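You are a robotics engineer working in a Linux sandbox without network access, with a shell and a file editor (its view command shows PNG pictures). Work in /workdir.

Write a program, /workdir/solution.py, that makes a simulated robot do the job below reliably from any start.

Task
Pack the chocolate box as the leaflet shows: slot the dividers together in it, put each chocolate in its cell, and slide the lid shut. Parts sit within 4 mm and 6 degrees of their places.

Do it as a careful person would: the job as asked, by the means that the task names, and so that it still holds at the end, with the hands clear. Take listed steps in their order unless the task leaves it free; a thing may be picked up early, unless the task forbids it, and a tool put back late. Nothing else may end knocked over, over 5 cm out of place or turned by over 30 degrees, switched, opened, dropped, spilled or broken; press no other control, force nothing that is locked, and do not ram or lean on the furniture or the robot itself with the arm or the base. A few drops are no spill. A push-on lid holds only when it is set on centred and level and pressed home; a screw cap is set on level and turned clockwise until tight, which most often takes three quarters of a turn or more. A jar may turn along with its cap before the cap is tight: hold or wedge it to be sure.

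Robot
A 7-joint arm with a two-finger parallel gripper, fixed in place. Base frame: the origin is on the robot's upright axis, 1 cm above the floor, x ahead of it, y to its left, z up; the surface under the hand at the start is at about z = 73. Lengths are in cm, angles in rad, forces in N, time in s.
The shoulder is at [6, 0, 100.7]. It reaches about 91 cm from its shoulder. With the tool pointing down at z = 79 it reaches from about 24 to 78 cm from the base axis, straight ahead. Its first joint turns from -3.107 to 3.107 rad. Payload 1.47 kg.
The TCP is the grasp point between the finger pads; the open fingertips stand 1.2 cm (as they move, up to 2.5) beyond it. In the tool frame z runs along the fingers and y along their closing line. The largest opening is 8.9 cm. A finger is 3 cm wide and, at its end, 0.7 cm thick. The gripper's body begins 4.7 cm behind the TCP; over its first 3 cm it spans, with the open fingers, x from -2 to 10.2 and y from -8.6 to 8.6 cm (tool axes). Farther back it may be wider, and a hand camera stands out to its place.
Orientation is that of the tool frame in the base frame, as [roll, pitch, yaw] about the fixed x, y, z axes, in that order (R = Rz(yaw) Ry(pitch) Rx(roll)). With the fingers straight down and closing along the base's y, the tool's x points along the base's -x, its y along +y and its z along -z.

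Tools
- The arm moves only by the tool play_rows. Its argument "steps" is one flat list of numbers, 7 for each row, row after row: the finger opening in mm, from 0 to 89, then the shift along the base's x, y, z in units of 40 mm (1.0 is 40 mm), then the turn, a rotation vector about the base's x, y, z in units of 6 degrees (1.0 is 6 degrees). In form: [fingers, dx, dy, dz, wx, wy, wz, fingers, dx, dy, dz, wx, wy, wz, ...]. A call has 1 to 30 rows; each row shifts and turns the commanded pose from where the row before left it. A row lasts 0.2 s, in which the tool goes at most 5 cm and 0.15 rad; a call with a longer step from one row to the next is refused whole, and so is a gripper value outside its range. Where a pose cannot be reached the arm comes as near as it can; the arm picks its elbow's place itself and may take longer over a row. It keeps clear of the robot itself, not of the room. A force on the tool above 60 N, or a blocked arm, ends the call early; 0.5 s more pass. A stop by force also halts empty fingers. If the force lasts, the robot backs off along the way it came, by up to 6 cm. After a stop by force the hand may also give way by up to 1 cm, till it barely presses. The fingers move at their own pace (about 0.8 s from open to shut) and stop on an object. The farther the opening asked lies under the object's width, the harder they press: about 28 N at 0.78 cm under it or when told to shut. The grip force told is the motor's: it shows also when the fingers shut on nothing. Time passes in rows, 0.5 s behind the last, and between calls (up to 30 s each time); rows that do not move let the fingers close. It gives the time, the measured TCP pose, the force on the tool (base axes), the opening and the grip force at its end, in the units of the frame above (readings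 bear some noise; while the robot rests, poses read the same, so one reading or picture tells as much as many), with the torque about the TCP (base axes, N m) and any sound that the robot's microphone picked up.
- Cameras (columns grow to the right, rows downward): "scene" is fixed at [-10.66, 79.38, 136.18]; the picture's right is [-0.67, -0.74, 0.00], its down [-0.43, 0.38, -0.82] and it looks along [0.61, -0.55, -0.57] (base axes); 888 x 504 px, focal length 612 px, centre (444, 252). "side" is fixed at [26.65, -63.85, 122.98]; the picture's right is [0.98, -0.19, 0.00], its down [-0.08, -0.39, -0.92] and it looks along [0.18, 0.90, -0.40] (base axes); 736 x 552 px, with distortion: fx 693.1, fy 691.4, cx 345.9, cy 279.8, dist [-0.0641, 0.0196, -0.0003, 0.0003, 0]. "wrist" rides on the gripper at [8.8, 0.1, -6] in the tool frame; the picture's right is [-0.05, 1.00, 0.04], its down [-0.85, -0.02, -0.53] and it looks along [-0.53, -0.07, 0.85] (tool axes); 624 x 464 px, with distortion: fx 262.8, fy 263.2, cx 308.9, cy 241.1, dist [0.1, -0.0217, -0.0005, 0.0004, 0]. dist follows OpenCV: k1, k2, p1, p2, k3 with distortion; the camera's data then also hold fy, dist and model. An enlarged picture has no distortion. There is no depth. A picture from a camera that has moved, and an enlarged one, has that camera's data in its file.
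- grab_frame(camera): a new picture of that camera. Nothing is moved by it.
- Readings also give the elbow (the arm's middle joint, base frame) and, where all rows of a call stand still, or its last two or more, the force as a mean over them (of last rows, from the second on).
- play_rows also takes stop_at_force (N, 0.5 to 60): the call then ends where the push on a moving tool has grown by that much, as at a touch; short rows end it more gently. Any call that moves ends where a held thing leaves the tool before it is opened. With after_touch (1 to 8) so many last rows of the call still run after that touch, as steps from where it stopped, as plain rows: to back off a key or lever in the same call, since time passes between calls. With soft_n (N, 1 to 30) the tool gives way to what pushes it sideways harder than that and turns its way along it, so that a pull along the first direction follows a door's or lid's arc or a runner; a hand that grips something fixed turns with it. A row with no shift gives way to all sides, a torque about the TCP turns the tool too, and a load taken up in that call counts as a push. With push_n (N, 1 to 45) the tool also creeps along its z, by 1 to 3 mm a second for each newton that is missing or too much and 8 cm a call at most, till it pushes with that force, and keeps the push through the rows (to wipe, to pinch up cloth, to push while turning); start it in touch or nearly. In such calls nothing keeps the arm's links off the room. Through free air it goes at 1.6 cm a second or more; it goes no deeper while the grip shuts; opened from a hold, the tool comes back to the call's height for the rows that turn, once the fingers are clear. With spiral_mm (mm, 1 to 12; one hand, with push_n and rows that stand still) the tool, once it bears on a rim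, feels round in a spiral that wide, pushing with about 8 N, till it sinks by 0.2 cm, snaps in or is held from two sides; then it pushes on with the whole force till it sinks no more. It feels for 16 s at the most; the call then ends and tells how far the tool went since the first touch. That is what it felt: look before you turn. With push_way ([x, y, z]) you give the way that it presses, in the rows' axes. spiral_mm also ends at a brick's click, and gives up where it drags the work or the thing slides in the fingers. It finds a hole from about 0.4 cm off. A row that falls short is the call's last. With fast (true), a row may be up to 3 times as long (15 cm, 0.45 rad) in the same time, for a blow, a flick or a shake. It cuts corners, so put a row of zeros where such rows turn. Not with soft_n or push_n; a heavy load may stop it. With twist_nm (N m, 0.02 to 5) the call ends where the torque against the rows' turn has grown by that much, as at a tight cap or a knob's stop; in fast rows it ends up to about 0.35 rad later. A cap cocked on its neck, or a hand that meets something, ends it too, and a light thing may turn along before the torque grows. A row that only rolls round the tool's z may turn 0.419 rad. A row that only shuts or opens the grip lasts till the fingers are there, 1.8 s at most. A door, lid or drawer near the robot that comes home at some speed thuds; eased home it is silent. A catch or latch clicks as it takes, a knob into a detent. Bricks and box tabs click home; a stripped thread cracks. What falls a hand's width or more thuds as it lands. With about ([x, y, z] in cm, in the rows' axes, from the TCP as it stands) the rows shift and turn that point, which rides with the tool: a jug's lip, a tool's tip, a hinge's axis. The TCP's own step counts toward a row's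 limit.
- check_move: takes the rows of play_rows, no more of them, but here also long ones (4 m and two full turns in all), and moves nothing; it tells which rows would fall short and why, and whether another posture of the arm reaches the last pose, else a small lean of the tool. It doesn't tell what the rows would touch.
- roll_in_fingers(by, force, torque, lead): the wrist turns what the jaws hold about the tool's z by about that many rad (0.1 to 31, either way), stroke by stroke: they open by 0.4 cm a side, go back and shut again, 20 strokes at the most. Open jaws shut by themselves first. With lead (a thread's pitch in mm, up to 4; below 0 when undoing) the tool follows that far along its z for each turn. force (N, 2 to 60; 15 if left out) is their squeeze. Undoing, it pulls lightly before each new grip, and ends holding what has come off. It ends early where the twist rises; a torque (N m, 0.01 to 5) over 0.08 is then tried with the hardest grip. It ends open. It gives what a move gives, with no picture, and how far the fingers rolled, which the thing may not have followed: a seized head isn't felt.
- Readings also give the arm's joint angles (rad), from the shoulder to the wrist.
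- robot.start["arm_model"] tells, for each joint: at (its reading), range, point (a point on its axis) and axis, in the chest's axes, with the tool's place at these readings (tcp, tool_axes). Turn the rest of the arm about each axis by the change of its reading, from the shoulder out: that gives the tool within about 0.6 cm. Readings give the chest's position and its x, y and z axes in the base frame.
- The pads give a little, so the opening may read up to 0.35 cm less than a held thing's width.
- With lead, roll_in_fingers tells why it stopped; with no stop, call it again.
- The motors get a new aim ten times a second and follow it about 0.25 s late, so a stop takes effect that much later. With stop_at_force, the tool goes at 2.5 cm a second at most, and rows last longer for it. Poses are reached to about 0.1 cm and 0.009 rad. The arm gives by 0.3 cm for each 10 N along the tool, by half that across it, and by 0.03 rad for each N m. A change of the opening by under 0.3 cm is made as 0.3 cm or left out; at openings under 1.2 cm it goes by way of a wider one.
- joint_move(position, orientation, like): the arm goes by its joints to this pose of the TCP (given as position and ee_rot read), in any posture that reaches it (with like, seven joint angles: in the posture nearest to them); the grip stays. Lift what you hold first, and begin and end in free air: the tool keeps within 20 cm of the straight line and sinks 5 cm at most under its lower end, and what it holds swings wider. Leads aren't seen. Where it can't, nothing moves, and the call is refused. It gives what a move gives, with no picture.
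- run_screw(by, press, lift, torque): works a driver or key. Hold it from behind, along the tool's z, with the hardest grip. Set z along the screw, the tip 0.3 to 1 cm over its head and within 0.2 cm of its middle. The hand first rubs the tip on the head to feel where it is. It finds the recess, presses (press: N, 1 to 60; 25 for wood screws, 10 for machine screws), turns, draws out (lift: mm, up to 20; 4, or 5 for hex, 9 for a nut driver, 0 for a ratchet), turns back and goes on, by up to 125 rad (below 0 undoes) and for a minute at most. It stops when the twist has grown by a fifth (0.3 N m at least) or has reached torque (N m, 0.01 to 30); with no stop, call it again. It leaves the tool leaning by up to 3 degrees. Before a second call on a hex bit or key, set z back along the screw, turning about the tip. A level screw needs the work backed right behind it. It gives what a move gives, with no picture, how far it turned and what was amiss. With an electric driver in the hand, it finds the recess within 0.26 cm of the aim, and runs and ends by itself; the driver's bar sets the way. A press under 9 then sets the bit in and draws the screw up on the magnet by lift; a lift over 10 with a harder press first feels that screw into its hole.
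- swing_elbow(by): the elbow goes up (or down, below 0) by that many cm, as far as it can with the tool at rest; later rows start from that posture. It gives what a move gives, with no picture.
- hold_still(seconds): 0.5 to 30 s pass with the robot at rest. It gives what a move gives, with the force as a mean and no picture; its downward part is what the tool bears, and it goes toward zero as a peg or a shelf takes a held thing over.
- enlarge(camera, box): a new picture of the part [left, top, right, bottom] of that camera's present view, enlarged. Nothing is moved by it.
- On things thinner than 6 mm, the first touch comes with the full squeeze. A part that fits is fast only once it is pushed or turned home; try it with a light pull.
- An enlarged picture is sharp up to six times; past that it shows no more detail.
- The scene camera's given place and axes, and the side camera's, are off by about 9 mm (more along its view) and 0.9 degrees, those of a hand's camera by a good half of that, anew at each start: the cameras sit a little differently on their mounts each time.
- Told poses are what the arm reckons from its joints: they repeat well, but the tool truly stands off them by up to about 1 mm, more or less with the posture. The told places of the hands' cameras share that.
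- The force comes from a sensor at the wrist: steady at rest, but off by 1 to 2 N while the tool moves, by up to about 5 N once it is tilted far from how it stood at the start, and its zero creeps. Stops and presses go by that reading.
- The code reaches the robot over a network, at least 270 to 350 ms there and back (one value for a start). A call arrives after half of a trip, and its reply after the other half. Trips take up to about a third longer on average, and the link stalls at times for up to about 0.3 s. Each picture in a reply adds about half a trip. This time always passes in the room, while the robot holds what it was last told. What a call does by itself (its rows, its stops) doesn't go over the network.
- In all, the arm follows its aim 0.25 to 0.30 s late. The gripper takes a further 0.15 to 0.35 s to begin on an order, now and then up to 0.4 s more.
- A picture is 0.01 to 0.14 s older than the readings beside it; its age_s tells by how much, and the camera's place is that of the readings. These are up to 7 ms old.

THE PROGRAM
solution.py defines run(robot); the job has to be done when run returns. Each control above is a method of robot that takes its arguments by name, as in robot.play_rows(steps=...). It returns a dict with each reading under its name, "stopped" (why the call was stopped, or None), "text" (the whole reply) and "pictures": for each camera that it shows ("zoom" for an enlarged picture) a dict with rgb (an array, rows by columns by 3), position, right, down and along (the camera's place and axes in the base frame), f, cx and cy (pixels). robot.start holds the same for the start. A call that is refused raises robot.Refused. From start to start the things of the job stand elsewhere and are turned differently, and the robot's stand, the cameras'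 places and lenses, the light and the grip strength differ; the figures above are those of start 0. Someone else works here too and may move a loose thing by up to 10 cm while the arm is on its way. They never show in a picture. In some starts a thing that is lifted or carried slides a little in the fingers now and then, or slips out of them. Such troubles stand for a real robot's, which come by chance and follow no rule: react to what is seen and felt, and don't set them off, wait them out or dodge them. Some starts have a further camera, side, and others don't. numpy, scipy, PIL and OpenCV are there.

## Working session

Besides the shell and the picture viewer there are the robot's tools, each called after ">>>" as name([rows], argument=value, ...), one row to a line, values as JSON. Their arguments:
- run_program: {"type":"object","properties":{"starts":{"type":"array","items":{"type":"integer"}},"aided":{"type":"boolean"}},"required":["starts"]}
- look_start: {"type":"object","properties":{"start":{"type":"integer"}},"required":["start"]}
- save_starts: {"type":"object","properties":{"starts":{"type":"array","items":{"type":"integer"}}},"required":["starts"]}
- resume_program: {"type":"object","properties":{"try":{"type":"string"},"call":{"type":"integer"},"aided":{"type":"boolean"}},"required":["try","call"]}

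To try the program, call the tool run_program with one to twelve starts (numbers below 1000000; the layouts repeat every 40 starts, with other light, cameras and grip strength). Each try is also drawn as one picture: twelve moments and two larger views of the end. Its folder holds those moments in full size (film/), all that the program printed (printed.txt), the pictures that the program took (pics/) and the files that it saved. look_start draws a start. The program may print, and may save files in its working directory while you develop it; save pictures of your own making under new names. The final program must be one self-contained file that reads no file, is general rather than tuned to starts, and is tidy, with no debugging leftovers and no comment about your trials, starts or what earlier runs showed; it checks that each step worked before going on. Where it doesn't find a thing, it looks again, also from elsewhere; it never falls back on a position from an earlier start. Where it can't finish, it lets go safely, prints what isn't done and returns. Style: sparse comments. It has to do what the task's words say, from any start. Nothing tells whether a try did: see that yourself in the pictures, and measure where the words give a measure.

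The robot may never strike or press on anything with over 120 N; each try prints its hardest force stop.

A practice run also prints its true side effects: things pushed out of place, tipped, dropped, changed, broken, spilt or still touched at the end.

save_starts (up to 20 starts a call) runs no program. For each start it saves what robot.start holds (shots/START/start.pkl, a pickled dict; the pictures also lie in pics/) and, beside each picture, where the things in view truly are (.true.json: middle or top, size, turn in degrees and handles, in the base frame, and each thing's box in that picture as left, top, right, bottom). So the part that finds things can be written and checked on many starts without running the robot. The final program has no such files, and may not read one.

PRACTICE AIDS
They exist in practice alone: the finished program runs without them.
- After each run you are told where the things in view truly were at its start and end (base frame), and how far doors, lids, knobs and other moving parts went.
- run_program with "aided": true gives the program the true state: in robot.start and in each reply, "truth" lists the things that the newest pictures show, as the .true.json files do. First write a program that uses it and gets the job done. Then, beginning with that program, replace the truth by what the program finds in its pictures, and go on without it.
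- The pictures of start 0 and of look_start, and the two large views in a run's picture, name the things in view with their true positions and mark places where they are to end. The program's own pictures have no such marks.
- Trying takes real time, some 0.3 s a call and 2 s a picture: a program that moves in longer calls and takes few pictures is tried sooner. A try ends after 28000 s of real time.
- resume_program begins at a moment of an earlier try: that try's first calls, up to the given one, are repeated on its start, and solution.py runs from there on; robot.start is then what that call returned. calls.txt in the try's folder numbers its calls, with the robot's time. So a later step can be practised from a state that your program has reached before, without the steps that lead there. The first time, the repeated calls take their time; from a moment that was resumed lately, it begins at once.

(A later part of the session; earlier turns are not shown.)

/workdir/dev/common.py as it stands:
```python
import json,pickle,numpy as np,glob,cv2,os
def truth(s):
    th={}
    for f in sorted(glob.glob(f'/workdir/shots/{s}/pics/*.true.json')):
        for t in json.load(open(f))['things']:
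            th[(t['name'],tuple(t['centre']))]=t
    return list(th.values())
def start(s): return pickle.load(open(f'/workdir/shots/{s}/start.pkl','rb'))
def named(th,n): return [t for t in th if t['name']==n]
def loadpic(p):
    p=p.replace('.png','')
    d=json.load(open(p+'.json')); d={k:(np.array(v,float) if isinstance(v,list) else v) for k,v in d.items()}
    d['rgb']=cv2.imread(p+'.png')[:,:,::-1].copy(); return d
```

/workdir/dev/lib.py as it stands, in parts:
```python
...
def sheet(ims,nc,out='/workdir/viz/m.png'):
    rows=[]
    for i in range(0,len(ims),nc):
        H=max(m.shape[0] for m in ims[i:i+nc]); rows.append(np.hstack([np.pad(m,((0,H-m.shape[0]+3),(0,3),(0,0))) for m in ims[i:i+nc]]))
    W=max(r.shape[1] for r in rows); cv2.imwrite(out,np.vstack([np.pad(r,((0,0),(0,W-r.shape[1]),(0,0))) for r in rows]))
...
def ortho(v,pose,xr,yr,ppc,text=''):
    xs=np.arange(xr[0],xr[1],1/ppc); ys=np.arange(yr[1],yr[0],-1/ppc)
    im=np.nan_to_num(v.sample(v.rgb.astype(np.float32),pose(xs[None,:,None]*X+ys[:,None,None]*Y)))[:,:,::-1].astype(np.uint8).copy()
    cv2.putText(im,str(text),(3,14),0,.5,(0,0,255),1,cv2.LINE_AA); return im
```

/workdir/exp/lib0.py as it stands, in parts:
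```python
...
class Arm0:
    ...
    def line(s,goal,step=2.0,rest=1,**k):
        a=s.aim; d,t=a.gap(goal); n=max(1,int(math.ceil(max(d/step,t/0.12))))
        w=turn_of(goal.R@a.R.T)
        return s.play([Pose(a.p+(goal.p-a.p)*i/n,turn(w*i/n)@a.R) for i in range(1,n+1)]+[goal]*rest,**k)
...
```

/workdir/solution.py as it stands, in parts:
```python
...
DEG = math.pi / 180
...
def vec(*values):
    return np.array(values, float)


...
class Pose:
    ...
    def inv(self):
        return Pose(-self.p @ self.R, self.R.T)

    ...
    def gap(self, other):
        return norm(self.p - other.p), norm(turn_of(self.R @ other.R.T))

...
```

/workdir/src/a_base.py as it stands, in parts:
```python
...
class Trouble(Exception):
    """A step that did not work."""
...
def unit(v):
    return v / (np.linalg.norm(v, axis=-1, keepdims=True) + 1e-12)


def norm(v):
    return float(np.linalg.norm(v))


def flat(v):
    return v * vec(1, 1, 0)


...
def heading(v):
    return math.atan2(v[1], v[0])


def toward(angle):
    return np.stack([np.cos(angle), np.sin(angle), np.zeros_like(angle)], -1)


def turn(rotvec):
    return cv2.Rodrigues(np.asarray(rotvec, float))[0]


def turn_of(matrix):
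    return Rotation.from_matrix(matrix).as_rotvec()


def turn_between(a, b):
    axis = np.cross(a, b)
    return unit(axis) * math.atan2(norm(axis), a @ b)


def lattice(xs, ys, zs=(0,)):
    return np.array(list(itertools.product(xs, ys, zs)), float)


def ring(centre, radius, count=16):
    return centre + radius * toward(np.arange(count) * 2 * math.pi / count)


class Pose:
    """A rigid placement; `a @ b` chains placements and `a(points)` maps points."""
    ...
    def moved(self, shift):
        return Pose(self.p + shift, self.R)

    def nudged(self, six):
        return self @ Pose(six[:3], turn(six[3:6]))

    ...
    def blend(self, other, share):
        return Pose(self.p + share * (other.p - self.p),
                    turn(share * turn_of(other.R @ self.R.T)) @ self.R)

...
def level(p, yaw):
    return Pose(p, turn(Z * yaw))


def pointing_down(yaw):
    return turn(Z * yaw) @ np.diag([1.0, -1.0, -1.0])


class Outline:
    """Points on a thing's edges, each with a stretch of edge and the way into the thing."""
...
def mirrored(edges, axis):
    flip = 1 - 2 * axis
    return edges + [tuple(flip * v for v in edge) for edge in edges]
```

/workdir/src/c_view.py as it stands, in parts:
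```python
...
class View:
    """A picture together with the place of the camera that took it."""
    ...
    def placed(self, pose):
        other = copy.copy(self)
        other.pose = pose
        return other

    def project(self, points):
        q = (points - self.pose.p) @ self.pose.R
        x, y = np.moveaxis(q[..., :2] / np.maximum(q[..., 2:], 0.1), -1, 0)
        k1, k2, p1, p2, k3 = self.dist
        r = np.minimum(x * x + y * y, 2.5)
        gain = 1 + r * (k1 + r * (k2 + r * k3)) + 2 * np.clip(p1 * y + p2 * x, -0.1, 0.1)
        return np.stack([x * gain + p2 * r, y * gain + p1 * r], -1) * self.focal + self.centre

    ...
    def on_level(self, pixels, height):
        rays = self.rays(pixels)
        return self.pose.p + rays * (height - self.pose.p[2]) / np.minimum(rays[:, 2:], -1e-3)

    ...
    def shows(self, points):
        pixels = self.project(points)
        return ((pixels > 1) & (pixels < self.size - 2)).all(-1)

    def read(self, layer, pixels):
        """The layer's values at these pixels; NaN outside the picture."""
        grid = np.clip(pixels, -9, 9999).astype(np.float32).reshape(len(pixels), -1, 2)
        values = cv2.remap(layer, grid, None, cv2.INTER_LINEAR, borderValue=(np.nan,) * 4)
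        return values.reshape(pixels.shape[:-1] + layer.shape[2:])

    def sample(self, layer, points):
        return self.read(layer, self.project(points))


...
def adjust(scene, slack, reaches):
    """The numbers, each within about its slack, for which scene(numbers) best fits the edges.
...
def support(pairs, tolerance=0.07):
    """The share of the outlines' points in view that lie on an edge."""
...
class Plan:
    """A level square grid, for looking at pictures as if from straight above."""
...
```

```bash
cd /workdir/dev && python - <<'E'
from lib import *
ims=[]
for s in (29,31,34):
    t=[t for t in truth(s) if 'leaf' in t['name']][0]; d=start(s); k=t['size'][0]/44
    P=level([*t['centre'][:2],t['foot_top_z'][0]],t['yaw']*DEG)@Pose([0,-t['size'][1]/2,0],turn(X*65*DEG)); P=Pose(P.p,P.R*k)
    for c in('scene','side'):
        im=ortho(View(d['pictures'][c]),P,(-26,26),(-4,34),14,f'{s} {c}')
        for x in range(-25,26,5): cv2.line(im,((x+26)*14,0),((x+26)*14,999),(255,200,0))
        for y in range(0,34,5): cv2.line(im,(0,(34-y)*14),(999,(34-y)*14),(255,200,0))
        ims.append(im)
sheet(ims,2)
E
```

```text
(no output)
```

View /workdir/viz/m.png

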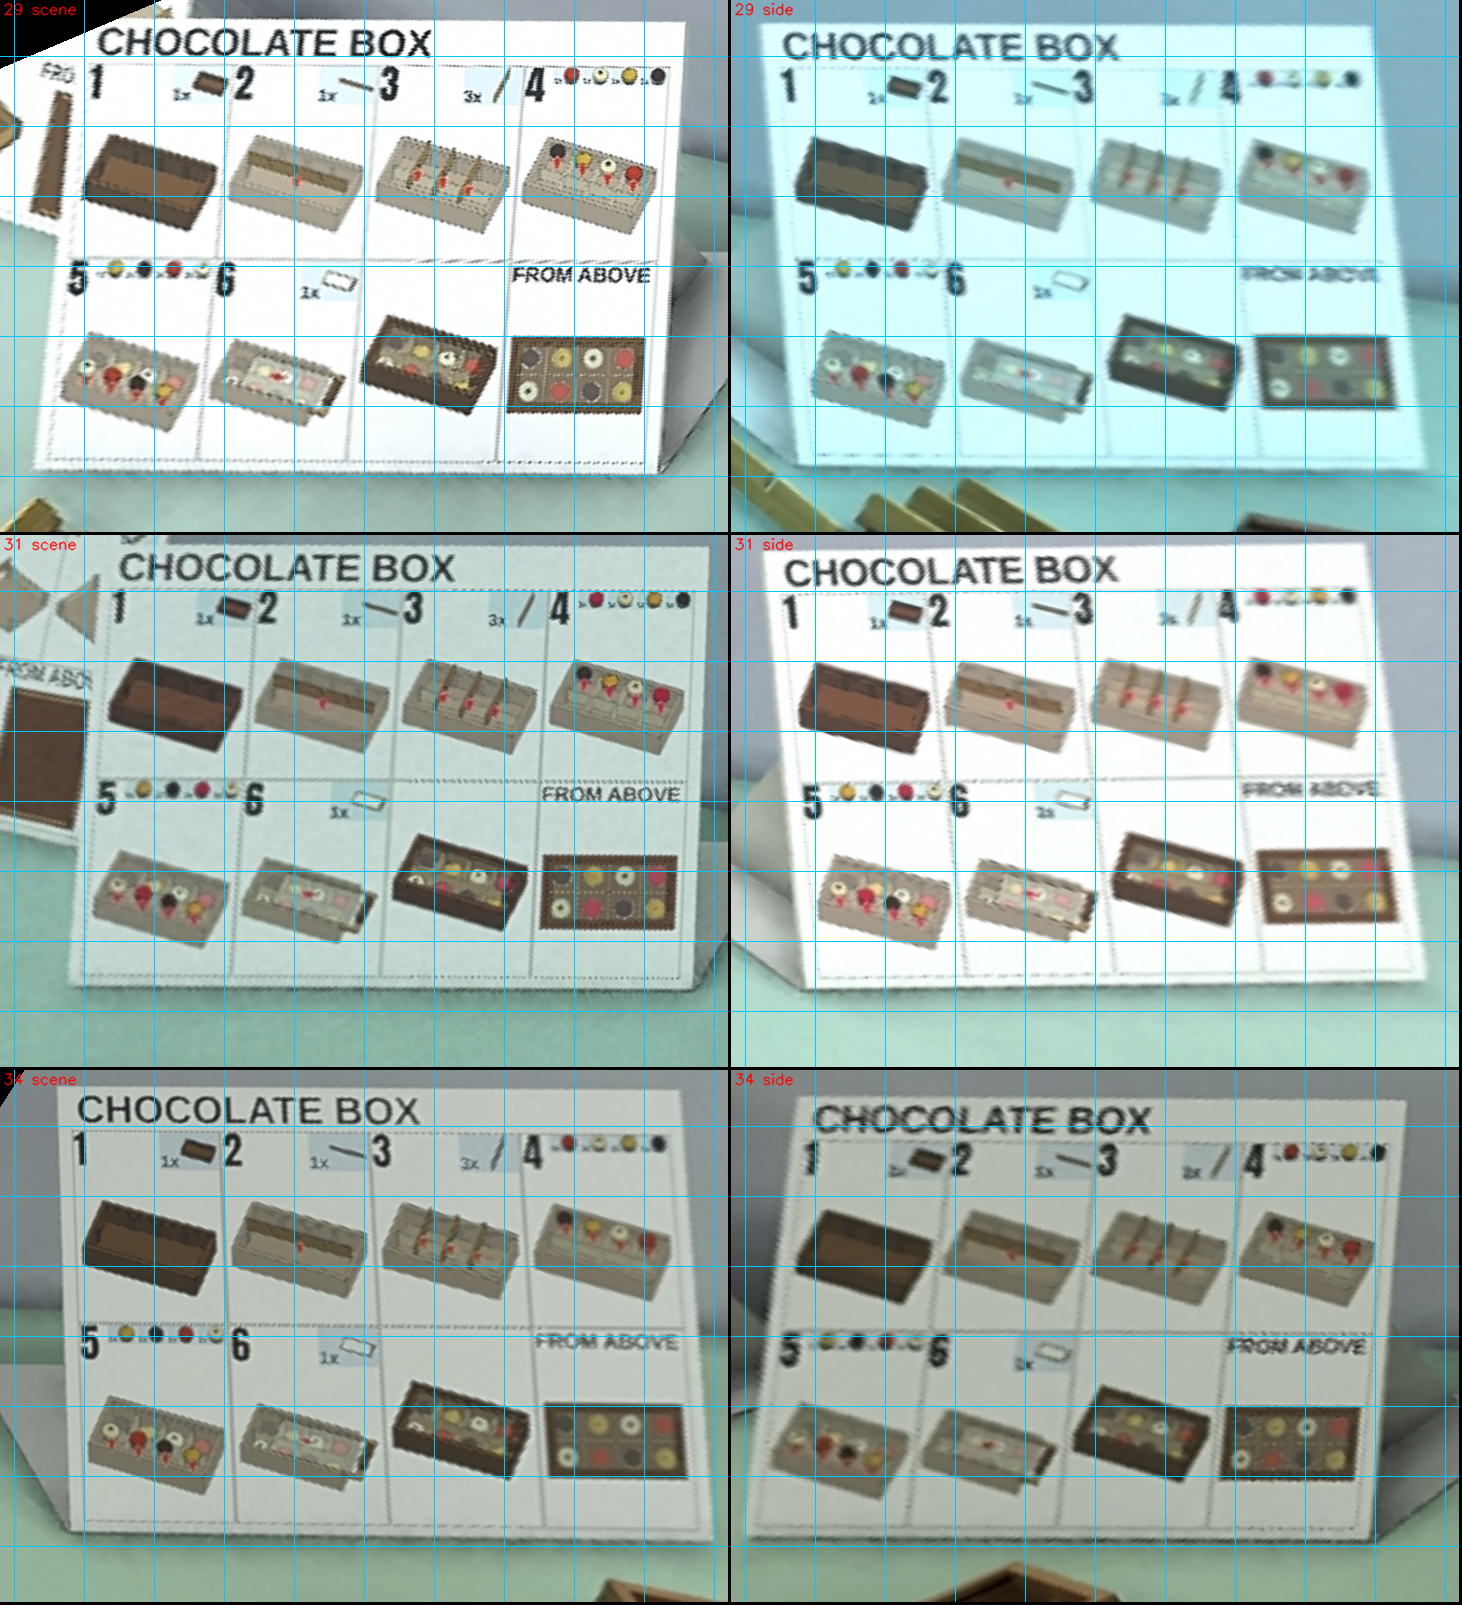

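```bash
cd /workdir && cat > src/e_leaflet.py <<'E'
# ---------------------------------------------------------------- the leaflet

SHEET = Pose((0, 0, 0), turn(X * 60 * DEG))
SHEET_SPAN = vec(-37.8, -6.6, 0), vec(6.2, 25.4, 0)
CHART_HEIGHT = 5.7
CHART = Outline.of(mirrored([(vec(-4.8, 2.62, 0), vec(4.8, 2.62, 0), -Y)], Y)
                   + mirrored([(vec(4.8, -2.62, 0), vec(4.8, 2.62, 0), -X)], X), 0.5, "ink")
CHART_SCALE = 0.49


def chart_guesses(view, table, shoulder):
    """Poses at which the view shows a dark oblong on white paper, the likeliest first."""
    dark = np.vstack([lattice((-4.3, -2.2, 0, 2.2, 4.3), (-2.1, 0, 2.1)), lattice((-12, -9), (-0.8,))])
    paper = np.vstack([lattice((-4, -2, 0, 2, 4), (-3.6, 3.6)), lattice((5.7,), (-2, 0, 2)),
                       lattice((-13, -10, -7), (-4, 6.5))])
    spots = Plan(shoulder, 115, 0.6).ground.reshape(-1, 3) + (table + CHART_HEIGHT) * Z
    spots = spots[view.shows(spots)]
    column, row = view.project(spots).astype(int).T
    light = -cv2.blur(view.ink, (5, 5))
    contrast = light / (ndimage.grey_closing(light, int(view.focal[0] / 12)) + 1)
    spots = spots[np.argsort(contrast[row, column])[:6000]]
    facing = heading(view.pose.p + 90 * view.pose.z - shoulder) - math.pi / 2
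    guesses = []
    for yaw in facing + np.arange(-70, 71, 10) * DEG:
        sheet = level((0, 0, 0), yaw) @ SHEET
        inside, outside = (-view.sample(view.ink, spots[:, None] + sheet(p)) for p in (dark, paper))
        score = np.nan_to_num((outside.mean(1) - outside.std(1) - inside.mean(1) - inside.std(1))
                              / (outside.mean(1) + 40))
        guesses += [(score[i], sheet.moved(spots[i])) for i in np.argsort(-score)[:20]]
    chosen = []
    for score, pose in sorted(guesses, key=lambda guess: -guess[0]):
        if score > 0.25 and all(norm(pose.p - other.p) > 6 for other in chosen):
            chosen.append(pose)
    return chosen[:3]


def read_chart(view, guess):
    """The chart's pose and the kind that it shows in each cell, or None."""
    pose, score = fit(CHART, 1, guess, [view], (2, 2, 2, 0.03, 0.2, 0.1), (1, 0.8, 0.6, 0.4, 0.2, 0.1))
    paper = np.median(view.sample(view.colour, pose(lattice(range(-4, 5), (-3.5, 3.5)))), 0)
    discs = np.array([ring(CHART_SCALE * flat(cell), 0.38) for cell in CELLS])
    colours = view.sample(view.colour, pose(discs)) / paper
    if score < 0.65 or not np.isfinite(colours).all():
        return None
    r, g, b = np.median(colours, 1).T
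    traits = {"dark": b - 2 * r, "gold": g - b, "white": b, "red": r - g}
    kinds = [None] * len(CELLS)
    for kind, trait in traits.items():
        first, second, third = np.argsort(-trait)[:3]
        if trait[second] - trait[third] > 0.06:
            kinds[first] = kinds[second] = kind
    return (pose, kinds) if all(kinds) else None


E
cat > src/d_kit.py <<'E'
# ---------------------------------------------------------------- the kit
# Sizes are those of a kit at scale 1. The box's x points to its open end, the lid's to its handle.

BOX_HALF, BOX_WALL, BOX_FLOOR, BOX_TOP, GROOVE = vec(9.8, 5.35, 0), 0.75, 0.5, 4.7, 3.7
CELLS = [vec(x, y, BOX_FLOOR) for y in (2.375, -2.375) for x in (6.9, 2.3, -2.3, -6.9)]
LONG, SHORT, DIVIDER_THICK, DIVIDER_HIGH = 17.9, 9.0, 0.3, 2.8
LID_HALF, LID_THICK = vec(9.375, 4.89, 0), 0.4
HANDLE, HANDLE_HALF = vec(8.68, 0, 1.6), vec(0.6, 2.5, 0)

BOX_RIM = Outline.of(mirrored([
    (vec(-9.8, 5.35, 4.7), vec(9.8, 5.35, 4.7), -Y), (vec(-9.05, 4.6, 4.7), vec(8.8, 4.6, 4.7), Y),
    (vec(-9.8, 0, 4.7), vec(-9.8, 5.35, 4.7), X), (vec(-9.05, 0, 4.7), vec(-9.05, 4.6, 4.7), -X),
    (vec(9.8, 0, 3.7), vec(9.8, 3.9, 3.7), -X), (vec(9.05, 0.6, 3.7), vec(9.05, 3.9, 3.7), X),
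    (vec(9.8, 4.7, 4.7), vec(9.8, 5.25, 4.7), -X)], Y))
LID_FRAME = Outline.of(mirrored([
    (vec(-8.7, 4.89, 0), vec(9.3, 4.89, 0), -Y), (vec(-8.5, 3.99, 0), vec(7.8, 3.99, 0), Y),
    (vec(9.375, 3.3, 0), vec(9.375, 4.89, 0), -X), (vec(7.975, 3.2, 0), vec(7.975, 3.9, 0), X),
    (vec(-9.375, 0, -0.08), vec(-9.375, 4.5, -0.08), X), (vec(-8.625, 0, 0), vec(-8.625, 3.9, 0), -X)], Y))


E
cat > src/b_arm.py <<'E'
# ---------------------------------------------------------------- the arm

WIDE = 8.9
HAND = np.array([(0, 4, 0, 2.2), (0, -4, 0, 2.2), (0, 5.5, -5.5, 3.2), (0, -5.5, -5.5, 3.2),
                 (0, 0, -11, 6.5), (0, 0, -18, 5.5), (0, 0, -26, 7), (10, 0, -7, 3), (-6, 0, -12, 3)])


def fingertip(opening):
    """How far the fingertips stand beyond the TCP."""
    return math.sqrt(5.47 ** 2 - ((opening - 1.9) / 2) ** 2) - 2.97


class Slipped(Trouble):
    """The held thing left the fingers."""


class Arm:
    def __init__(self, robot):
        self.robot = robot
        self.note(robot.start)
        self.shoulder = np.add(robot.start["chest position"], robot.start["arm_model"]["point"][1])
        self.asked = WIDE
        self.table = 74.0
        self.leaflet = None

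    def note(self, reply):
        self.reply, self.opening = reply, reply["opening"]
        self.pose = Pose(reply["position"], Rotation.from_euler("xyz", reply["ee_rot"]).as_matrix())

    def bearing(self, point):
        return heading(point - self.shoulder)

    def radius(self, point):
        return norm(flat(point - self.shoulder))

    def posture(self, pose):
        """The wrist's distance from the shoulder and the last joint's angle."""
        flange = pose.p - 24.7 * pose.z - self.shoulder
        side = unit(flange - pose.z * (flange @ pose.z))
        return norm(flange - 7.6 * side), math.atan2(side @ pose.y, side @ pose.x)

    def reaches(self, pose, spare=0.0):
        stretch, roll = self.posture(pose)
        return (19 + spare < stretch < 64 - spare and self.radius(pose.p) > 26 + spare
                and abs(roll) < (158 - 2 * spare) * DEG)

    def room(self, pose):
        """The hand's distance from the leaflet."""
        if self.leaflet is None:
            return 99.0
        centres = (self.leaflet.inv() @ pose)(HAND[:, :3])
        return (np.linalg.norm(centres - np.clip(centres, *SHEET_SPAN), axis=1) - HAND[:, 3]).min()

    def effort(self, *poses):
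        """Zero for easy poses, growing for awkward ones, infinite for impossible ones."""
        total = 0.0
        for pose in poses:
            lowest = (pose(HAND[2:, :3])[:, 2] - HAND[2:, 3]).min()
            if not self.reaches(pose) or lowest < self.table + 3 or self.room(pose) < -1:
                return math.inf
            stretch, roll = self.posture(pose)
            total += (max(0, stretch - 60) / 4 + max(0, 24 - stretch) / 5
                      + max(0, abs(roll) - 2.2) + max(0, 3 - self.room(pose)) ** 2)
        return total

    def play(self, poses, **options):
        """Runs through the poses and tells whether something stopped the arm."""
        for first in range(0, len(poses), 30):
            rows, before = [], self.pose
            for pose in poses[first:first + 30]:
                rows += [10 * self.asked, *(pose.p - before.p) / 4,
                         *turn_of(pose.R @ before.R.T) / (6 * DEG)]
                before = pose
            self.note(self.robot.play_rows(steps=[float(v) for v in rows], **options))
            if "left the tool" in (self.reply["stopped"] or ""):
                raise Slipped("the part slipped out of the fingers")
            if self.reply["stopped"] or self.pose.gap(before)[0] > 0.9 or self.pose.gap(before)[1] > 0.03:
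                return True
        return False

    def steps(self, start, goal, pace):
        distance, angle = start.gap(goal)
        count = max(1, math.ceil(max(distance / pace, angle / min(0.11, 0.06 * pace))))
        return [start.blend(goal, (i + 1) / count) for i in range(count)]

    def line(self, goal, pace=2.0):
        if self.play(self.steps(self.pose, goal, pace) + [goal]):
            raise Trouble("the arm was held up")

    def feel(self, goal, force=5.0, pace=0.5):
        """Moves slowly and tells whether it touched something on the way."""
        return self.play(self.steps(self.pose, goal, pace), stop_at_force=force)

    def settle(self, goal, tolerance=0.05, lever=8.0):
        """Small corrections fall in the motors' dead band, so each goes by a short detour."""
        for _ in range(6):
            shift, angle = goal.p - self.pose.p, goal.gap(self.pose)[1]
            if norm(shift * (1, 1, 0.6)) < tolerance and angle * lever < tolerance:
                return
            self.play([goal.nudged(vec(0, 0, 0, 0, 0, 0.02)).moved(0.4 * Z), goal, goal])
            tolerance *= 1.1

    def jaws(self, opening):
        self.asked = min(max(opening, 0.0), WIDE)
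        self.play([self.pose])

    def rise(self, height, pace=2.0):
        """Lifts the TCP to this height over the table, drawing in if the reach ends."""
        goal = self.pose.moved(max(0.0, self.table + height - self.pose.p[2]) * Z)
        while self.posture(goal)[0] > max(64.4, self.posture(self.pose)[0]):
            goal = goal.moved(-0.1 * toward(self.bearing(goal.p)))
        if goal.gap(self.pose)[0] > 0.2:
            self.line(goal, pace)

    def route(self, goal, inward, upward, pace):
        """Poses to the goal by a bowed path, along which the wrist never turns through its stop."""
        def angles(pose):
            lean = turn_between(-Z, pose.z)
            own = turn(-Z * self.bearing(pose.p))
            return np.r_[own @ lean, heading(own @ turn(-lean) @ pose.x)]

        def at(share):
            p = self.pose.p + share * (goal.p - self.pose.p)
            bearing = self.bearing(p)
            bow = min(1.0, 2 * math.sin(math.pi * share))
            p = p + bow * (upward * Z - min(inward, self.radius(p) - 34) * toward(bearing))
            mixed = first + share * (last - first)
            return Pose(p, turn(Z * bearing) @ turn(mixed[:3]) @ pointing_down(mixed[3]))

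        first, last = angles(self.pose), angles(goal)
        shares = np.linspace(0, 1, 61)
        fine = [at(share) for share in shares]
        rows = np.cumsum([0] + [max(np.divide(a.gap(b), (pace, 0.03 * pace))) + 1e-9
                                for a, b in zip(fine, fine[1:])])
        count = math.ceil(rows[-1]) + 2
        speeds = np.minimum(1, np.minimum(np.arange(1, count + 1), np.arange(count, 0, -1)) / 2.5)
        return [at(share) for share in np.interp(np.cumsum(speeds) / speeds.sum(), rows / rows[-1], shares)]

    def travel(self, goal, pace=3.7):
        needed = min(2.0, self.room(self.pose), self.room(goal)) - 0.3
        for inward, upward in ((0, 0), (4, 0), (9, 0), (15, 4), (24, 8)):
            path = self.route(goal, inward, upward, pace)
            if all(self.room(pose) > needed and self.posture(pose)[0] < 64.5 for pose in path):
                break
        if self.play(path + [goal]):
            if self.reply["stopped"]:
                raise Trouble("the arm met something on its way")
            self.lift_elbow(0.1)
            if self.play(self.route(goal, 0, 0, pace) + [goal]):
                raise Trouble("the arm does not reach its goal")
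        self.lift_elbow(0.3)

    def lift_elbow(self, beyond):
        if abs(self.reply["joint angles"][2]) > beyond:
            try:
                self.note(self.robot.swing_elbow(by=15))
            except self.robot.Refused:
                pass


E
cat > src/c_w_eyes.py <<'E'
class Eyes:
    """The cameras, with the corrections to their told places."""

    def __init__(self, arm):
        self.arm, self.robot = arm, arm.robot
        self.first = dict(self.robot.start["pictures"])
        self.correction = {name: Pose() for name in self.first}
        self.fixed = [name for name in self.first if name != "wrist"]
        self.mount = arm.pose.inv() @ View(self.first["wrist"]).pose

    def camera(self, name):
        view = View(self.first[name], self.correction[name])
        return view.placed(self.arm.pose @ self.mount @ self.correction[name]) if name == "wrist" else view

    def look(self, points=None, name="wrist"):
        """A new view, enlarged on the points where that gains detail."""
        if points is not None:
            camera = self.camera(name)
            pixels = np.clip(camera.project(np.array(points)), 0, camera.size)
            share = max((np.ptp(pixels, axis=0) / camera.size).max(), 1 / 6)
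            if share < 0.85:
                span = share * camera.size
                corner = np.clip((pixels.min(0) + pixels.max(0) - span) / 2, 0, camera.size - span)
                reply = self.robot.enlarge(camera=name, box=[int(v) for v in (*corner, *corner + span)])
                return View(reply["pictures"]["zoom"], self.correction[name])
        return View(self.robot.grab_frame(camera=name)["pictures"][name], self.correction[name])

    def stance(self, target, distance, slant=0 * Z, yaw=None, off=18 * DEG):
        """A tool pose from which the wrist camera sees the target along about -(Z + slant)."""
        arm = self.arm
        outward = toward(arm.bearing(target))
        yaw = heading(outward) if yaw is None else yaw
        options = []
        for back, twist in itertools.product((0, 0.15, 0.3, 0.5, 0.8, 1.2, -0.3), range(-8, 9)):
            way = unit(Z + slant - back * outward)
            R = turn(turn_between(Z, way)) @ pointing_down(yaw + 0.35 * twist) @ turn(Y * off)
            pose = Pose(target + distance * way - R @ self.mount.p, R)
            pose = pose.moved(way * max(0.0, arm.table + 11 - pose.p[2]) / way[2])
            options.append((arm.effort(pose) + 4 * abs(back) + 0.3 * abs(twist), pose))
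        return cheapest(options, "no place to look from")

    def look_from(self, points, distance, slant=0 * Z, yaw=None, off=18 * DEG):
        self.arm.rise(10.5)
        self.arm.travel(self.stance(np.mean(points, 0), distance, slant, yaw, off))
        return self.look(points)


def cheapest(options, complaint):
    cost, choice = min(options, key=lambda option: option[0], default=(math.inf, None))
    if math.isinf(cost):
        raise Trouble(complaint)
    return choice


E
cd dev && python - <<'E'
from lib import *
ims=[]
for s in range(40):
    d=start(s); out=[]
    for c in('scene','side'):
        v=View(d['pictures'][c]); t=time.time(); G=chart_guesses(v,74,vec(6,0,100)); t=time.time()-t
        R=[read_chart(v,g) for g in G]
        out.append([''.join(k[0] for k in r[1]) if r else None for r in R])
        if G: ims.append(ortho(v,R[0][0] if R[0] else G[0],(-8,8),(-4.5,4.5),12,f'{s} {c}'))
    print(s,out,round(t,1))
sheet(ims,10)
E
```

```text
0 [[], [None]] 0.2
1 [['rwgdgdrw', None], ['rwgdgdrw', None, None]] 0.2
2 [['rwgdgdrw'], ['rwgdgdrw', None]] 0.2
3 [[], [None, None, None]] 0.2
4 [[], []] 0.2
5 [['rwgdgdrw', None], ['rwgdgdrw', None]] 0.2
6 [['rwgdgdrw', None], ['rwgdgdrw']] 0.2
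7 [['rwgdgdrw', None], ['rwgdgdrw']] 0.2
8 [[None], ['rwgdgdrw']] 0.2
9 [[None], [None]] 0.2
10 [[], [None]] 0.2
11 [['rwgdgdrw', None], ['rwgdgdrw', None, None]] 0.2
12 [['rwgdgdrw', None], ['rwgdgdrw', None]] 0.2
13 [[None], ['rwgdgdrw']] 0.2
14 [['rwgdgdrw', None], ['rwgdgdrw', None]] 0.2
15 [['rwgdgdrw', None], ['rwgdgdrw']] 0.2
16 [['rwgdgdrw', None], []] 0.2
17 [[None], ['rwgdgdrw', None]] 0.2
18 [['rwgdgdrw', None], []] 0.2
19 [[], ['rwgdgdrw']] 0.2
20 [['rwgdgdrw', None], [None, None]] 0.2
21 [[None], ['rwgdgdrw', None]] 0.2
22 [['rwgdgdrw'], ['rwgdgdrw']] 0.2
23 [['rwgdgdrw'], ['rwgdgdrw', None]] 0.2
24 [['rwgdgdrw', None], ['rwgdgdrw', None]] 0.2
25 [['rwgdgdrw', None], [None]] 0.2
26 [['rwgdgdrw', None], ['rwgdgdrw']] 0.2
27 [['rwgdgdrw', None], ['rwgdgdrw']] 0.2
28 [[], ['rwgdgdrw']] 0.2
29 [['rwgdgdrw', None], []] 0.2
30 [['rwgdgdrw'], ['rwgdgdrw', None]] 0.2
31 [['rwgdgdrw', None, None], ['rwgdgdrw', None]] 0.2
32 [[], ['rwgdgdrw']] 0.2
33 [['rwgdgdrw'], ['rwgdgdrw', None]] 0.2
34 [['rwgdgdrw', None], ['rwgdgdrw', None]] 0.2
35 [['rwgdgdrw'], ['rwgdgdrw']] 0.2
36 [[], []] 0.2
37 [[], ['rwgdgdrw']] 0.2
38 [['rwgdgdrw'], [None]] 0.2
39 [[None], []] 0.2
```

View /workdir/viz/m.png

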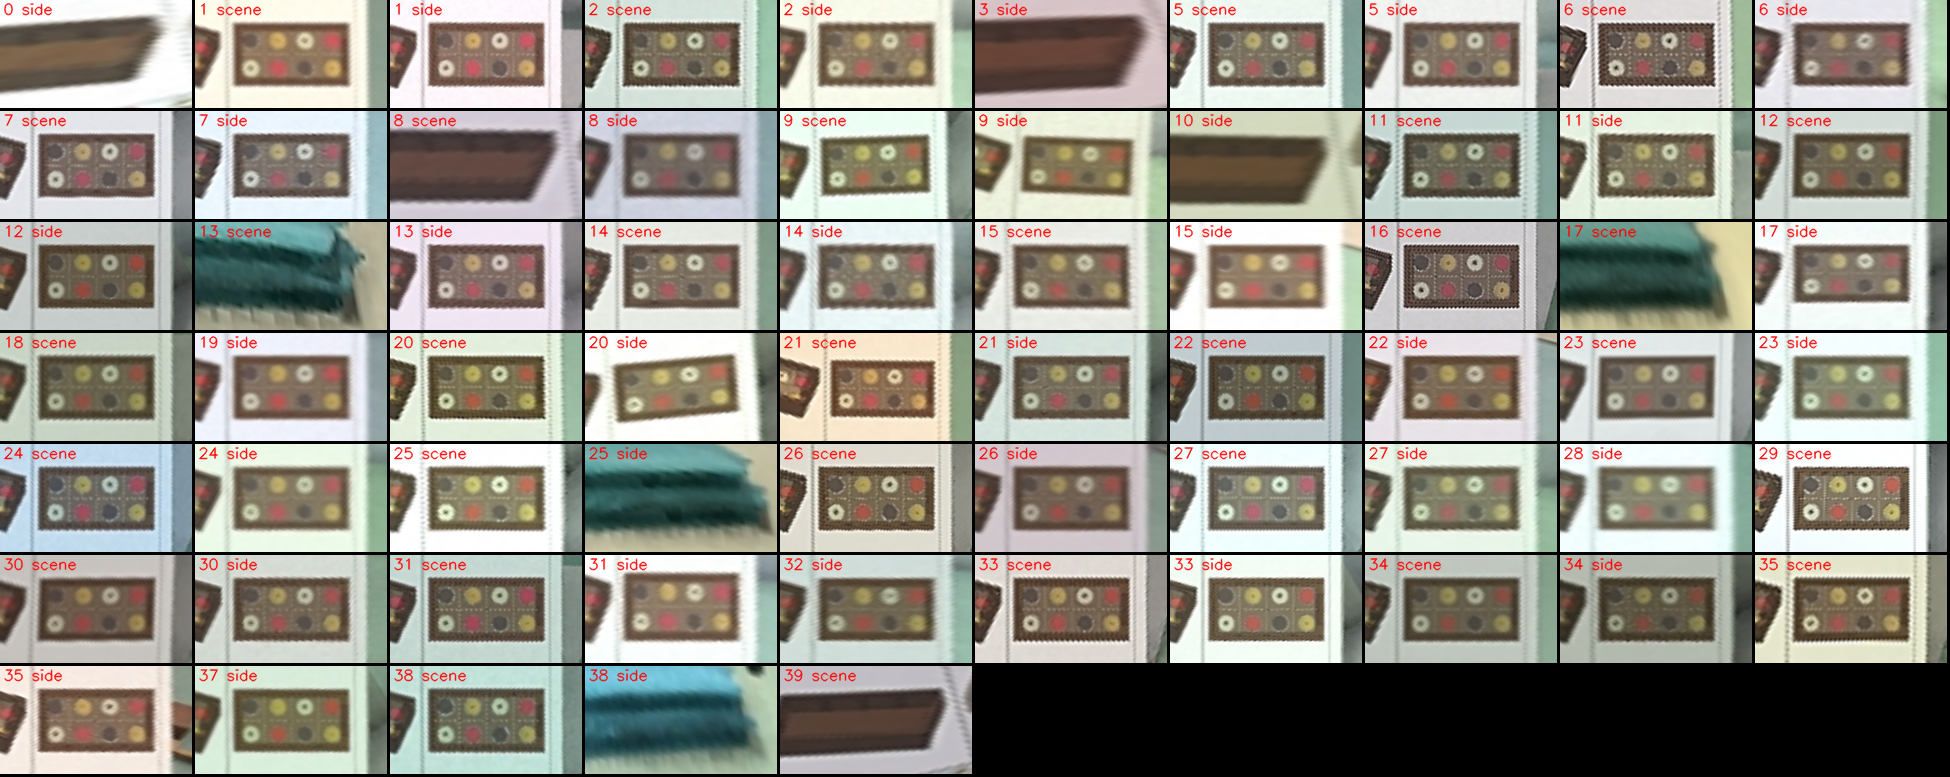

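```bash
cd /workdir && python - <<'E'
import re
p='src/e_leaflet.py'; s=open(p).read()
s=s.replace('''    contrast = light / (ndimage.grey_closing(light, int(view.focal[0] / 12)) + 1)
    spots = spots[np.argsort(contrast[row, column])[:6000]]''','''    contrast = light - ndimage.grey_closing(light, int(view.size[0] / 14))
    spots = spots[np.argsort(contrast[row, column])[:20000]]''')
open(p,'w').write(s)
E
cd dev && python - <<'E'
from lib import *
ims=[]; L={}
for s in range(40):
    d=start(s); out=[]
    for c in('scene','side'):
        v=View(d['pictures'][c]); G=chart_guesses(v,74,vec(6,0,100))
        R=[read_chart(v,g) for g in G]
        if not any(R): print(s,c,len(G)); ims+=[ortho(v,g,(-8,8),(-4.5,4.5),12,f'{s} {c}') for g in G]
        out+=[r[0] for r in R if r]
        assert all(''.join(k[0] for k in r[1])=='rwgdgdrw' for r in R if r)
    if len(out)==2: print(s,round(norm(out[0].p-out[1].p),1),round((out[0].yaw-out[1].yaw)/DEG,1),[round(o.tilt/DEG) for o in out],end=' | ')
if ims: sheet(ims,10)
E
```

```text
0 scene 0
0 side 1
1 4.8 -0.0 [60, 60] | 2 2.9 -1.6 [60, 60] | 3 scene 0
3 side 3
4 scene 0
5 2.2 0.9 [59, 61] | 6 7.4 1.2 [60, 60] | 7 3.1 -0.7 [60, 61] | 8 4.5 -2.0 [60, 60] | 9 scene 1
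9 side 1
10 scene 0
10 side 1
11 4.3 1.9 [60, 60] | 12 2.9 0.9 [59, 60] | 13 8.9 1.7 [61, 60] | 14 0.5 0.1 [60, 60] | 15 1.3 0.0 [61, 60] | 16 3.1 -0.3 [60, 60] | 17 scene 1
18 4.1 1.4 [60, 60] | 19 2.3 0.1 [60, 60] | 20 side 2
21 scene 1
22 2.1 -1.4 [59, 60] | 23 9.8 -3.3 [62, 61] | 24 3.5 -1.2 [61, 60] | 25 3.2 -0.3 [59, 60] | 26 2.4 0.4 [59, 60] | 27 5.2 0.1 [60, 60] | 28 scene 0
29 3.8 -0.4 [60, 60] | 30 5.4 -1.9 [61, 60] | 31 side 2
32 scene 1
33 3.8 0.2 [60, 60] | 34 4.5 -1.1 [60, 60] | 35 1.3 -2.1 [60, 60] | 36 scene 0
36 side 1
37 scene 0
38 2.4 0.3 [61, 60] | 39 scene 1
39 side 0
```

```bash
cd /workdir && cat > src/e_leaflet.py <<'E'
# ---------------------------------------------------------------- the leaflet
# Its frame lies in the middle of the chart, the picture of the packed box from above.

SHEET = Pose((0, 0, 0), turn(X * 60 * DEG))
SHEET_SPAN = np.array([(-37.8, -6.6, 0), (6.2, 25.4, 0)])
CHART_HEIGHT, CHART_SCALE = 5.7, 0.49
CHART = Outline.of(mirrored([(vec(-4.8, 2.62, 0), vec(4.8, 2.62, 0), -Y)], Y)
                   + mirrored([(vec(4.8, -2.62, 0), vec(4.8, 2.62, 0), -X)], X), 0.5, "ink")


def chart_guesses(view, table, shoulder):
    """Poses and sizes at which the view shows a dark oblong on white paper, the likeliest first."""
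    dark = np.vstack([lattice((-4.3, -2.2, 0, 2.2, 4.3), (-2.1, 0, 2.1)), lattice((-12, -9), (-0.8,))])
    paper = np.vstack([lattice((-4, -2, 0, 2, 4), (-3.4, 3.4)), lattice((5.6,), (-2, 0, 2)),
                       lattice((-13, -10, -7), (-4, 6.5))])
    spots = Plan(shoulder, 115, 0.6).ground.reshape(-1, 3) + (table + CHART_HEIGHT) * Z
    spots = spots[view.shows(spots)]
    column, row = view.project(spots).astype(int).T
    light = -cv2.blur(view.ink, (5, 5))
    contrast = light - ndimage.grey_closing(light, int(view.size[0] / 14))
    spots = spots[np.argsort(contrast[row, column])[:12000]]
    facing = heading(view.on_level([view.centre], table)[0] - shoulder) - math.pi / 2
    guesses = []
    for yaw, size in itertools.product(facing + np.arange(-70, 71, 10) * DEG, (0.78, 0.9, 1.02)):
        sheet = level((0, 0, 0), yaw) @ SHEET
        inside, outside = (-view.sample(view.ink, spots[:, None] + sheet(size * p)) for p in (dark, paper))
        score = np.nan_to_num((outside.mean(1) - outside.std(1) - inside.mean(1) - inside.std(1))
                              / (outside.mean(1) + 40))
        guesses += [(score[i], sheet.moved(spots[i]), size) for i in np.argsort(-score)[:20]]
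    chosen = []
    for score, pose, size in sorted(guesses, key=lambda guess: -guess[0]):
        if score > 0.15 and all(norm(pose.p - other.p) > 6 for other, _ in chosen):
            chosen.append((pose, size))
    return chosen[:3]


def read_chart(view, guess, size):
    """The chart's pose, its size and the kind that it shows in each cell, or None."""
    def placed(x):
        return Pose(guess.p + (x[0], x[1], 0), turn(Z * x[2]) @ guess.R @ turn(X * x[3])), size + x[4]

    def scene(x):
        return [(view, CHART.at(*placed(x)))]

    best = adjust(scene, (2, 2, 0.2, 0.02, 0.1), (1, 0.8, 0.6, 0.4, 0.2, 0.1))
    pose, size = placed(best)
    paper = np.median(view.sample(view.colour, pose(size * lattice(range(-4, 5), (-3.5, 3.5)))), 0)
    discs = np.array([ring(CHART_SCALE * flat(cell), 0.38) for cell in CELLS])
    colours = view.sample(view.colour, pose(size * discs)) / (paper + 1)
    if support([(view, CHART.at(pose, size))], 0.1) < 0.65 or not np.isfinite(colours).all():
        return None
    r, g, b = np.median(colours, 1).T
    traits = {"dark": b - 2 * r, "gold": g - b, "white": b, "red": r - g}
    kinds = [None] * len(CELLS)
    for kind, trait in traits.items():
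        first, second, third = np.argsort(-trait)[:3]
        if trait[second] - trait[third] > 0.06:
            kinds[first] = kinds[second] = kind
    return (pose, size, kinds) if all(kinds) else None


E
cd dev && cat > t_chart.py <<'E'
from lib import *
ims=[]; L={}
for s in range(40):
    d=start(s); out=[]
    for c in('scene','side'):
        v=View(d['pictures'][c]); G=chart_guesses(v,74,vec(6,0,100))
        R=[read_chart(v,*g) for g in G]
        if not any(R): print('\nMISS',s,c,len(G)); ims+=[ortho(v,g[0],(-8,8),(-4.5,4.5),12,f'{s} {c}') for g in G]
        out+=[r for r in R if r]
    print(s,set(''.join(k[0] for k in r[2]) for r in out),[round(float(o[1]),2) for o in out],round(norm(out[0][0].p-out[-1][0].p),1) if out else '',end=' | ')
if ims: sheet(ims,10)
E
python t_chart.py
```

```text
0 {'rwgdgdrw'} [0.84, 0.85] 5.1 | 1 {'rwgdgdrw'} [0.98, 1.06] 8.0 | 2 {'rwgdgdrw'} [1.01, 0.98] 4.9 | 3 {'rwgdgdrw'} [0.88, 0.89] 2.2 | 4 {'rwgdgdrw'} [0.9, 0.92] 1.4 | 5 {'rwgdgdrw'} [1.02, 1.04] 2.5 | 6 {'rwgdgdrw'} [0.94, 0.97] 7.0 | 7 {'rwgdgdrw'} [0.98, 0.99] 1.2 | 8 {'rwgdgdrw'} [0.96, 0.98] 1.7 | 9 {'rwgdgdrw'} [0.91, 0.88] 2.8 | 10 {'rwgdgdrw'} [0.88, 0.89] 1.8 | 11 {'rwgdgdrw'} [1.01, 0.98] 5.0 | 12 {'rwgdgdrw'} [1.06, 1.04] 5.1 | 13 {'rwgdgdrw'} [0.95, 1.0] 6.5 | 14 {'rwgdgdrw'} [1.01, 1.02] 1.6 | 15 {'rwgdgdrw'} [0.98, 0.99] 0.8 | 16 {'rwgdgdrw'} [1.01, 1.0] 2.3 | 17 {'rwgdgdrw'} [0.88, 0.91] 2.3 | 18 {'rwgdgdrw'} [1.02, 1.02] 1.7 | 19 {'rwgdgdrw'} [0.99, 1.05] 6.4 | 20 {'rwgdgdrw'} [0.94, 0.91] 2.6 | 21 {'rwgdgdrw'} [0.89, 0.91] 1.4 | 22 {'rwgdgdrw'} [1.04, 1.07] 4.6 | 23 {'rwgdgdrw'} [0.91, 0.95] 3.6 | 24 {'rwgdgdrw'} [0.95, 0.98] 1.6 | 25 {'rwgdgdrw'} [1.04, 1.04] 3.8 | 26 {'rwgdgdrw'} [1.04, 1.06] 6.0 | 27 {'rwgdgdrw'} [1.0, 1.02] 7.2 | 28 {'rwgdgdrw'} [0.94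, 0.96] 1.8 | 29 {'rwgdgdrw'} [1.0, 1.0] 4.1 | 30 {'rwgdgdrw'} [0.95, 0.99] 3.6 | 31 {'rwgdgdrw'} [1.06, 1.08] 6.3 | 32 {'rwgdgdrw'} [0.9, 0.93] 2.1 | 33 {'rwgdgdrw'} [1.0, 1.03] 0.9 | 34 {'rwgdgdrw'} [1.04, 1.03] 9.9 | 35 {'rwgdgdrw'} [0.97, 1.0] 1.5 | 36 {'rwgdgdrw'} [0.9, 0.91] 2.8 | 37 {'rwgdgdrw'} [0.87, 0.92] 3.4 | 38 {'rwgdgdrw'} [1.01, 1.03] 3.4 | 39 {'rwgdgdrw'} [0.84, 0.85] 3.9 | 
```

```bash
cd /workdir && mv src/c_w_eyes.py src/c_w.py && python - <<'E'
p='src/b_arm.py'; s=open(p).read()
s=s.replace('''        centres = (self.leaflet.inv() @ pose)(HAND[:, :3])
        return (np.linalg.norm(centres - np.clip(centres, *SHEET_SPAN), axis=1) - HAND[:, 3]).min()''','''        frame, span = self.leaflet
        centres = (pose(HAND[:, :3]) - frame.p) @ frame.R
        return (np.linalg.norm(centres - np.clip(centres, *span), axis=1) - HAND[:, 3]).min()''')
open(p,'w').write(s)
E
cat > exp/e5.py <<'E'
import pickle
def run(robot):
    arm=Arm(robot); eyes=Eyes(arm); log=[]; th=robot.start['truth']
    last={}
    for nm in('enlarge','grab_frame'):
        pass
    class Spy:
        Refused=robot.Refused; start=robot.start
        def enlarge(s,**k): r=robot.enlarge(**k); last['pic']=r['pictures']['zoom']; last['th']=r.get('truth'); return r
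        def grab_frame(s,**k): r=robot.grab_frame(**k); last['pic']=r['pictures'][k['camera']]; last['th']=r.get('truth'); return r
    eyes.robot=Spy()
    def keep(tag,v):
        log.append(dict(tag=tag,pic=last['pic'],truth=last['th'],p=arm.pose.p,R=arm.pose.R,opening=arm.opening,q=arm.reply['joint angles'])); return v
    N=lambda n:[t for t in th if n in t['name']]
    def corners(t,m=1): return level(t['centre'],t['yaw']*DEG)(lattice(*[(-v/2-m,v/2+m) for v in t['size'][:2]],(-t['size'][2]/2,t['size'][2]/2)))
    try:
        scene=eyes.camera('scene'); mid=arm.bearing(scene.on_level([scene.centre],arm.table)[0])
        sg=1 if arm.bearing(arm.pose.p)>mid else -1
        V=[]
        for k in(sg,0,-sg):
            arm.travel(eyes.stance(flat(arm.shoulder)+62*toward(mid+k*33*DEG)+arm.table*Z,42,off=27*DEG)); V.append(keep('survey',eyes.look()))
        for v in V+[scene]:
            R=[r for r in (read_chart(v,*g) for g in chart_guesses(v,arm.table,arm.shoulder)) if r]
            if R: print('leaflet',v is scene,R[0][0].p.round(1),R[0][1]); arm.leaflet=R[0][0],SHEET_SPAN*R[0][1]; break
        P=corners(N('chocolate box')[0] if 'leaf' not in N('chocolate box')[0]['name'] else N('chocolate box')[1],1.5); b=arm.bearing(P.mean(0)); out=toward(b); tan=np.cross(Z,out)
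        for yaw,sl in((-1.3,0*Z),(-.4,-.45*tan),(0,-.5*out),(.4,.45*tan),(1.3,0*Z)):
            keep('box',eyes.look_from(P,23,sl,b+yaw))
        P=np.vstack([corners(t,1.5) for t in N('t divider')+N('g divider')]); y=N('short')[0]['yaw']*DEG; b=arm.bearing(P.mean(0))
        for k in(-.3,0,.3): keep('div',eyes.look_from(P,25,k*toward(y+math.pi/2)))
        P=np.vstack([corners(t,1.5) for t in N('pral')+N('truf')]); b=arm.bearing(P.mean(0))
        for k in(.25,-.25): keep('choc',eyes.look_from(P,25,k*toward(b+math.pi/2)))
        P=corners(N('sliding lid')[0],1.5); b=arm.bearing(P.mean(0))
        for k in(-.35,.35): keep('lid',eyes.look_from(P,24,k*toward(b+math.pi/2)))
        arm.travel(eyes.stance(flat(arm.shoulder)+62*toward(mid)+arm.table*Z,30,slant=.4*toward(mid),off=10*DEG))
        for w in(8.9,3,0):
            arm.jaws(w); keep('finger',eyes.look(arm.pose(lattice((-2.5,2.5),(-w/2-2,w/2+2),(-1,3)))))
        print('time',arm.reply['time'],'q3',[round(l['q'][2],1) for l in log])
    except Trouble as e: print('TROUBLE',e,arm.reply['text'][:300],len(log))
    pickle.dump(log,open('log.pkl','wb'))
E
cat > build.sh <<'E'
cd /workdir; cat src/[a-y]_*.py "$@" > solution.py; python -m py_compile solution.py && wc -l solution.py
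E
bash build.sh exp/e5.py
```

```text
675 solution.py
```

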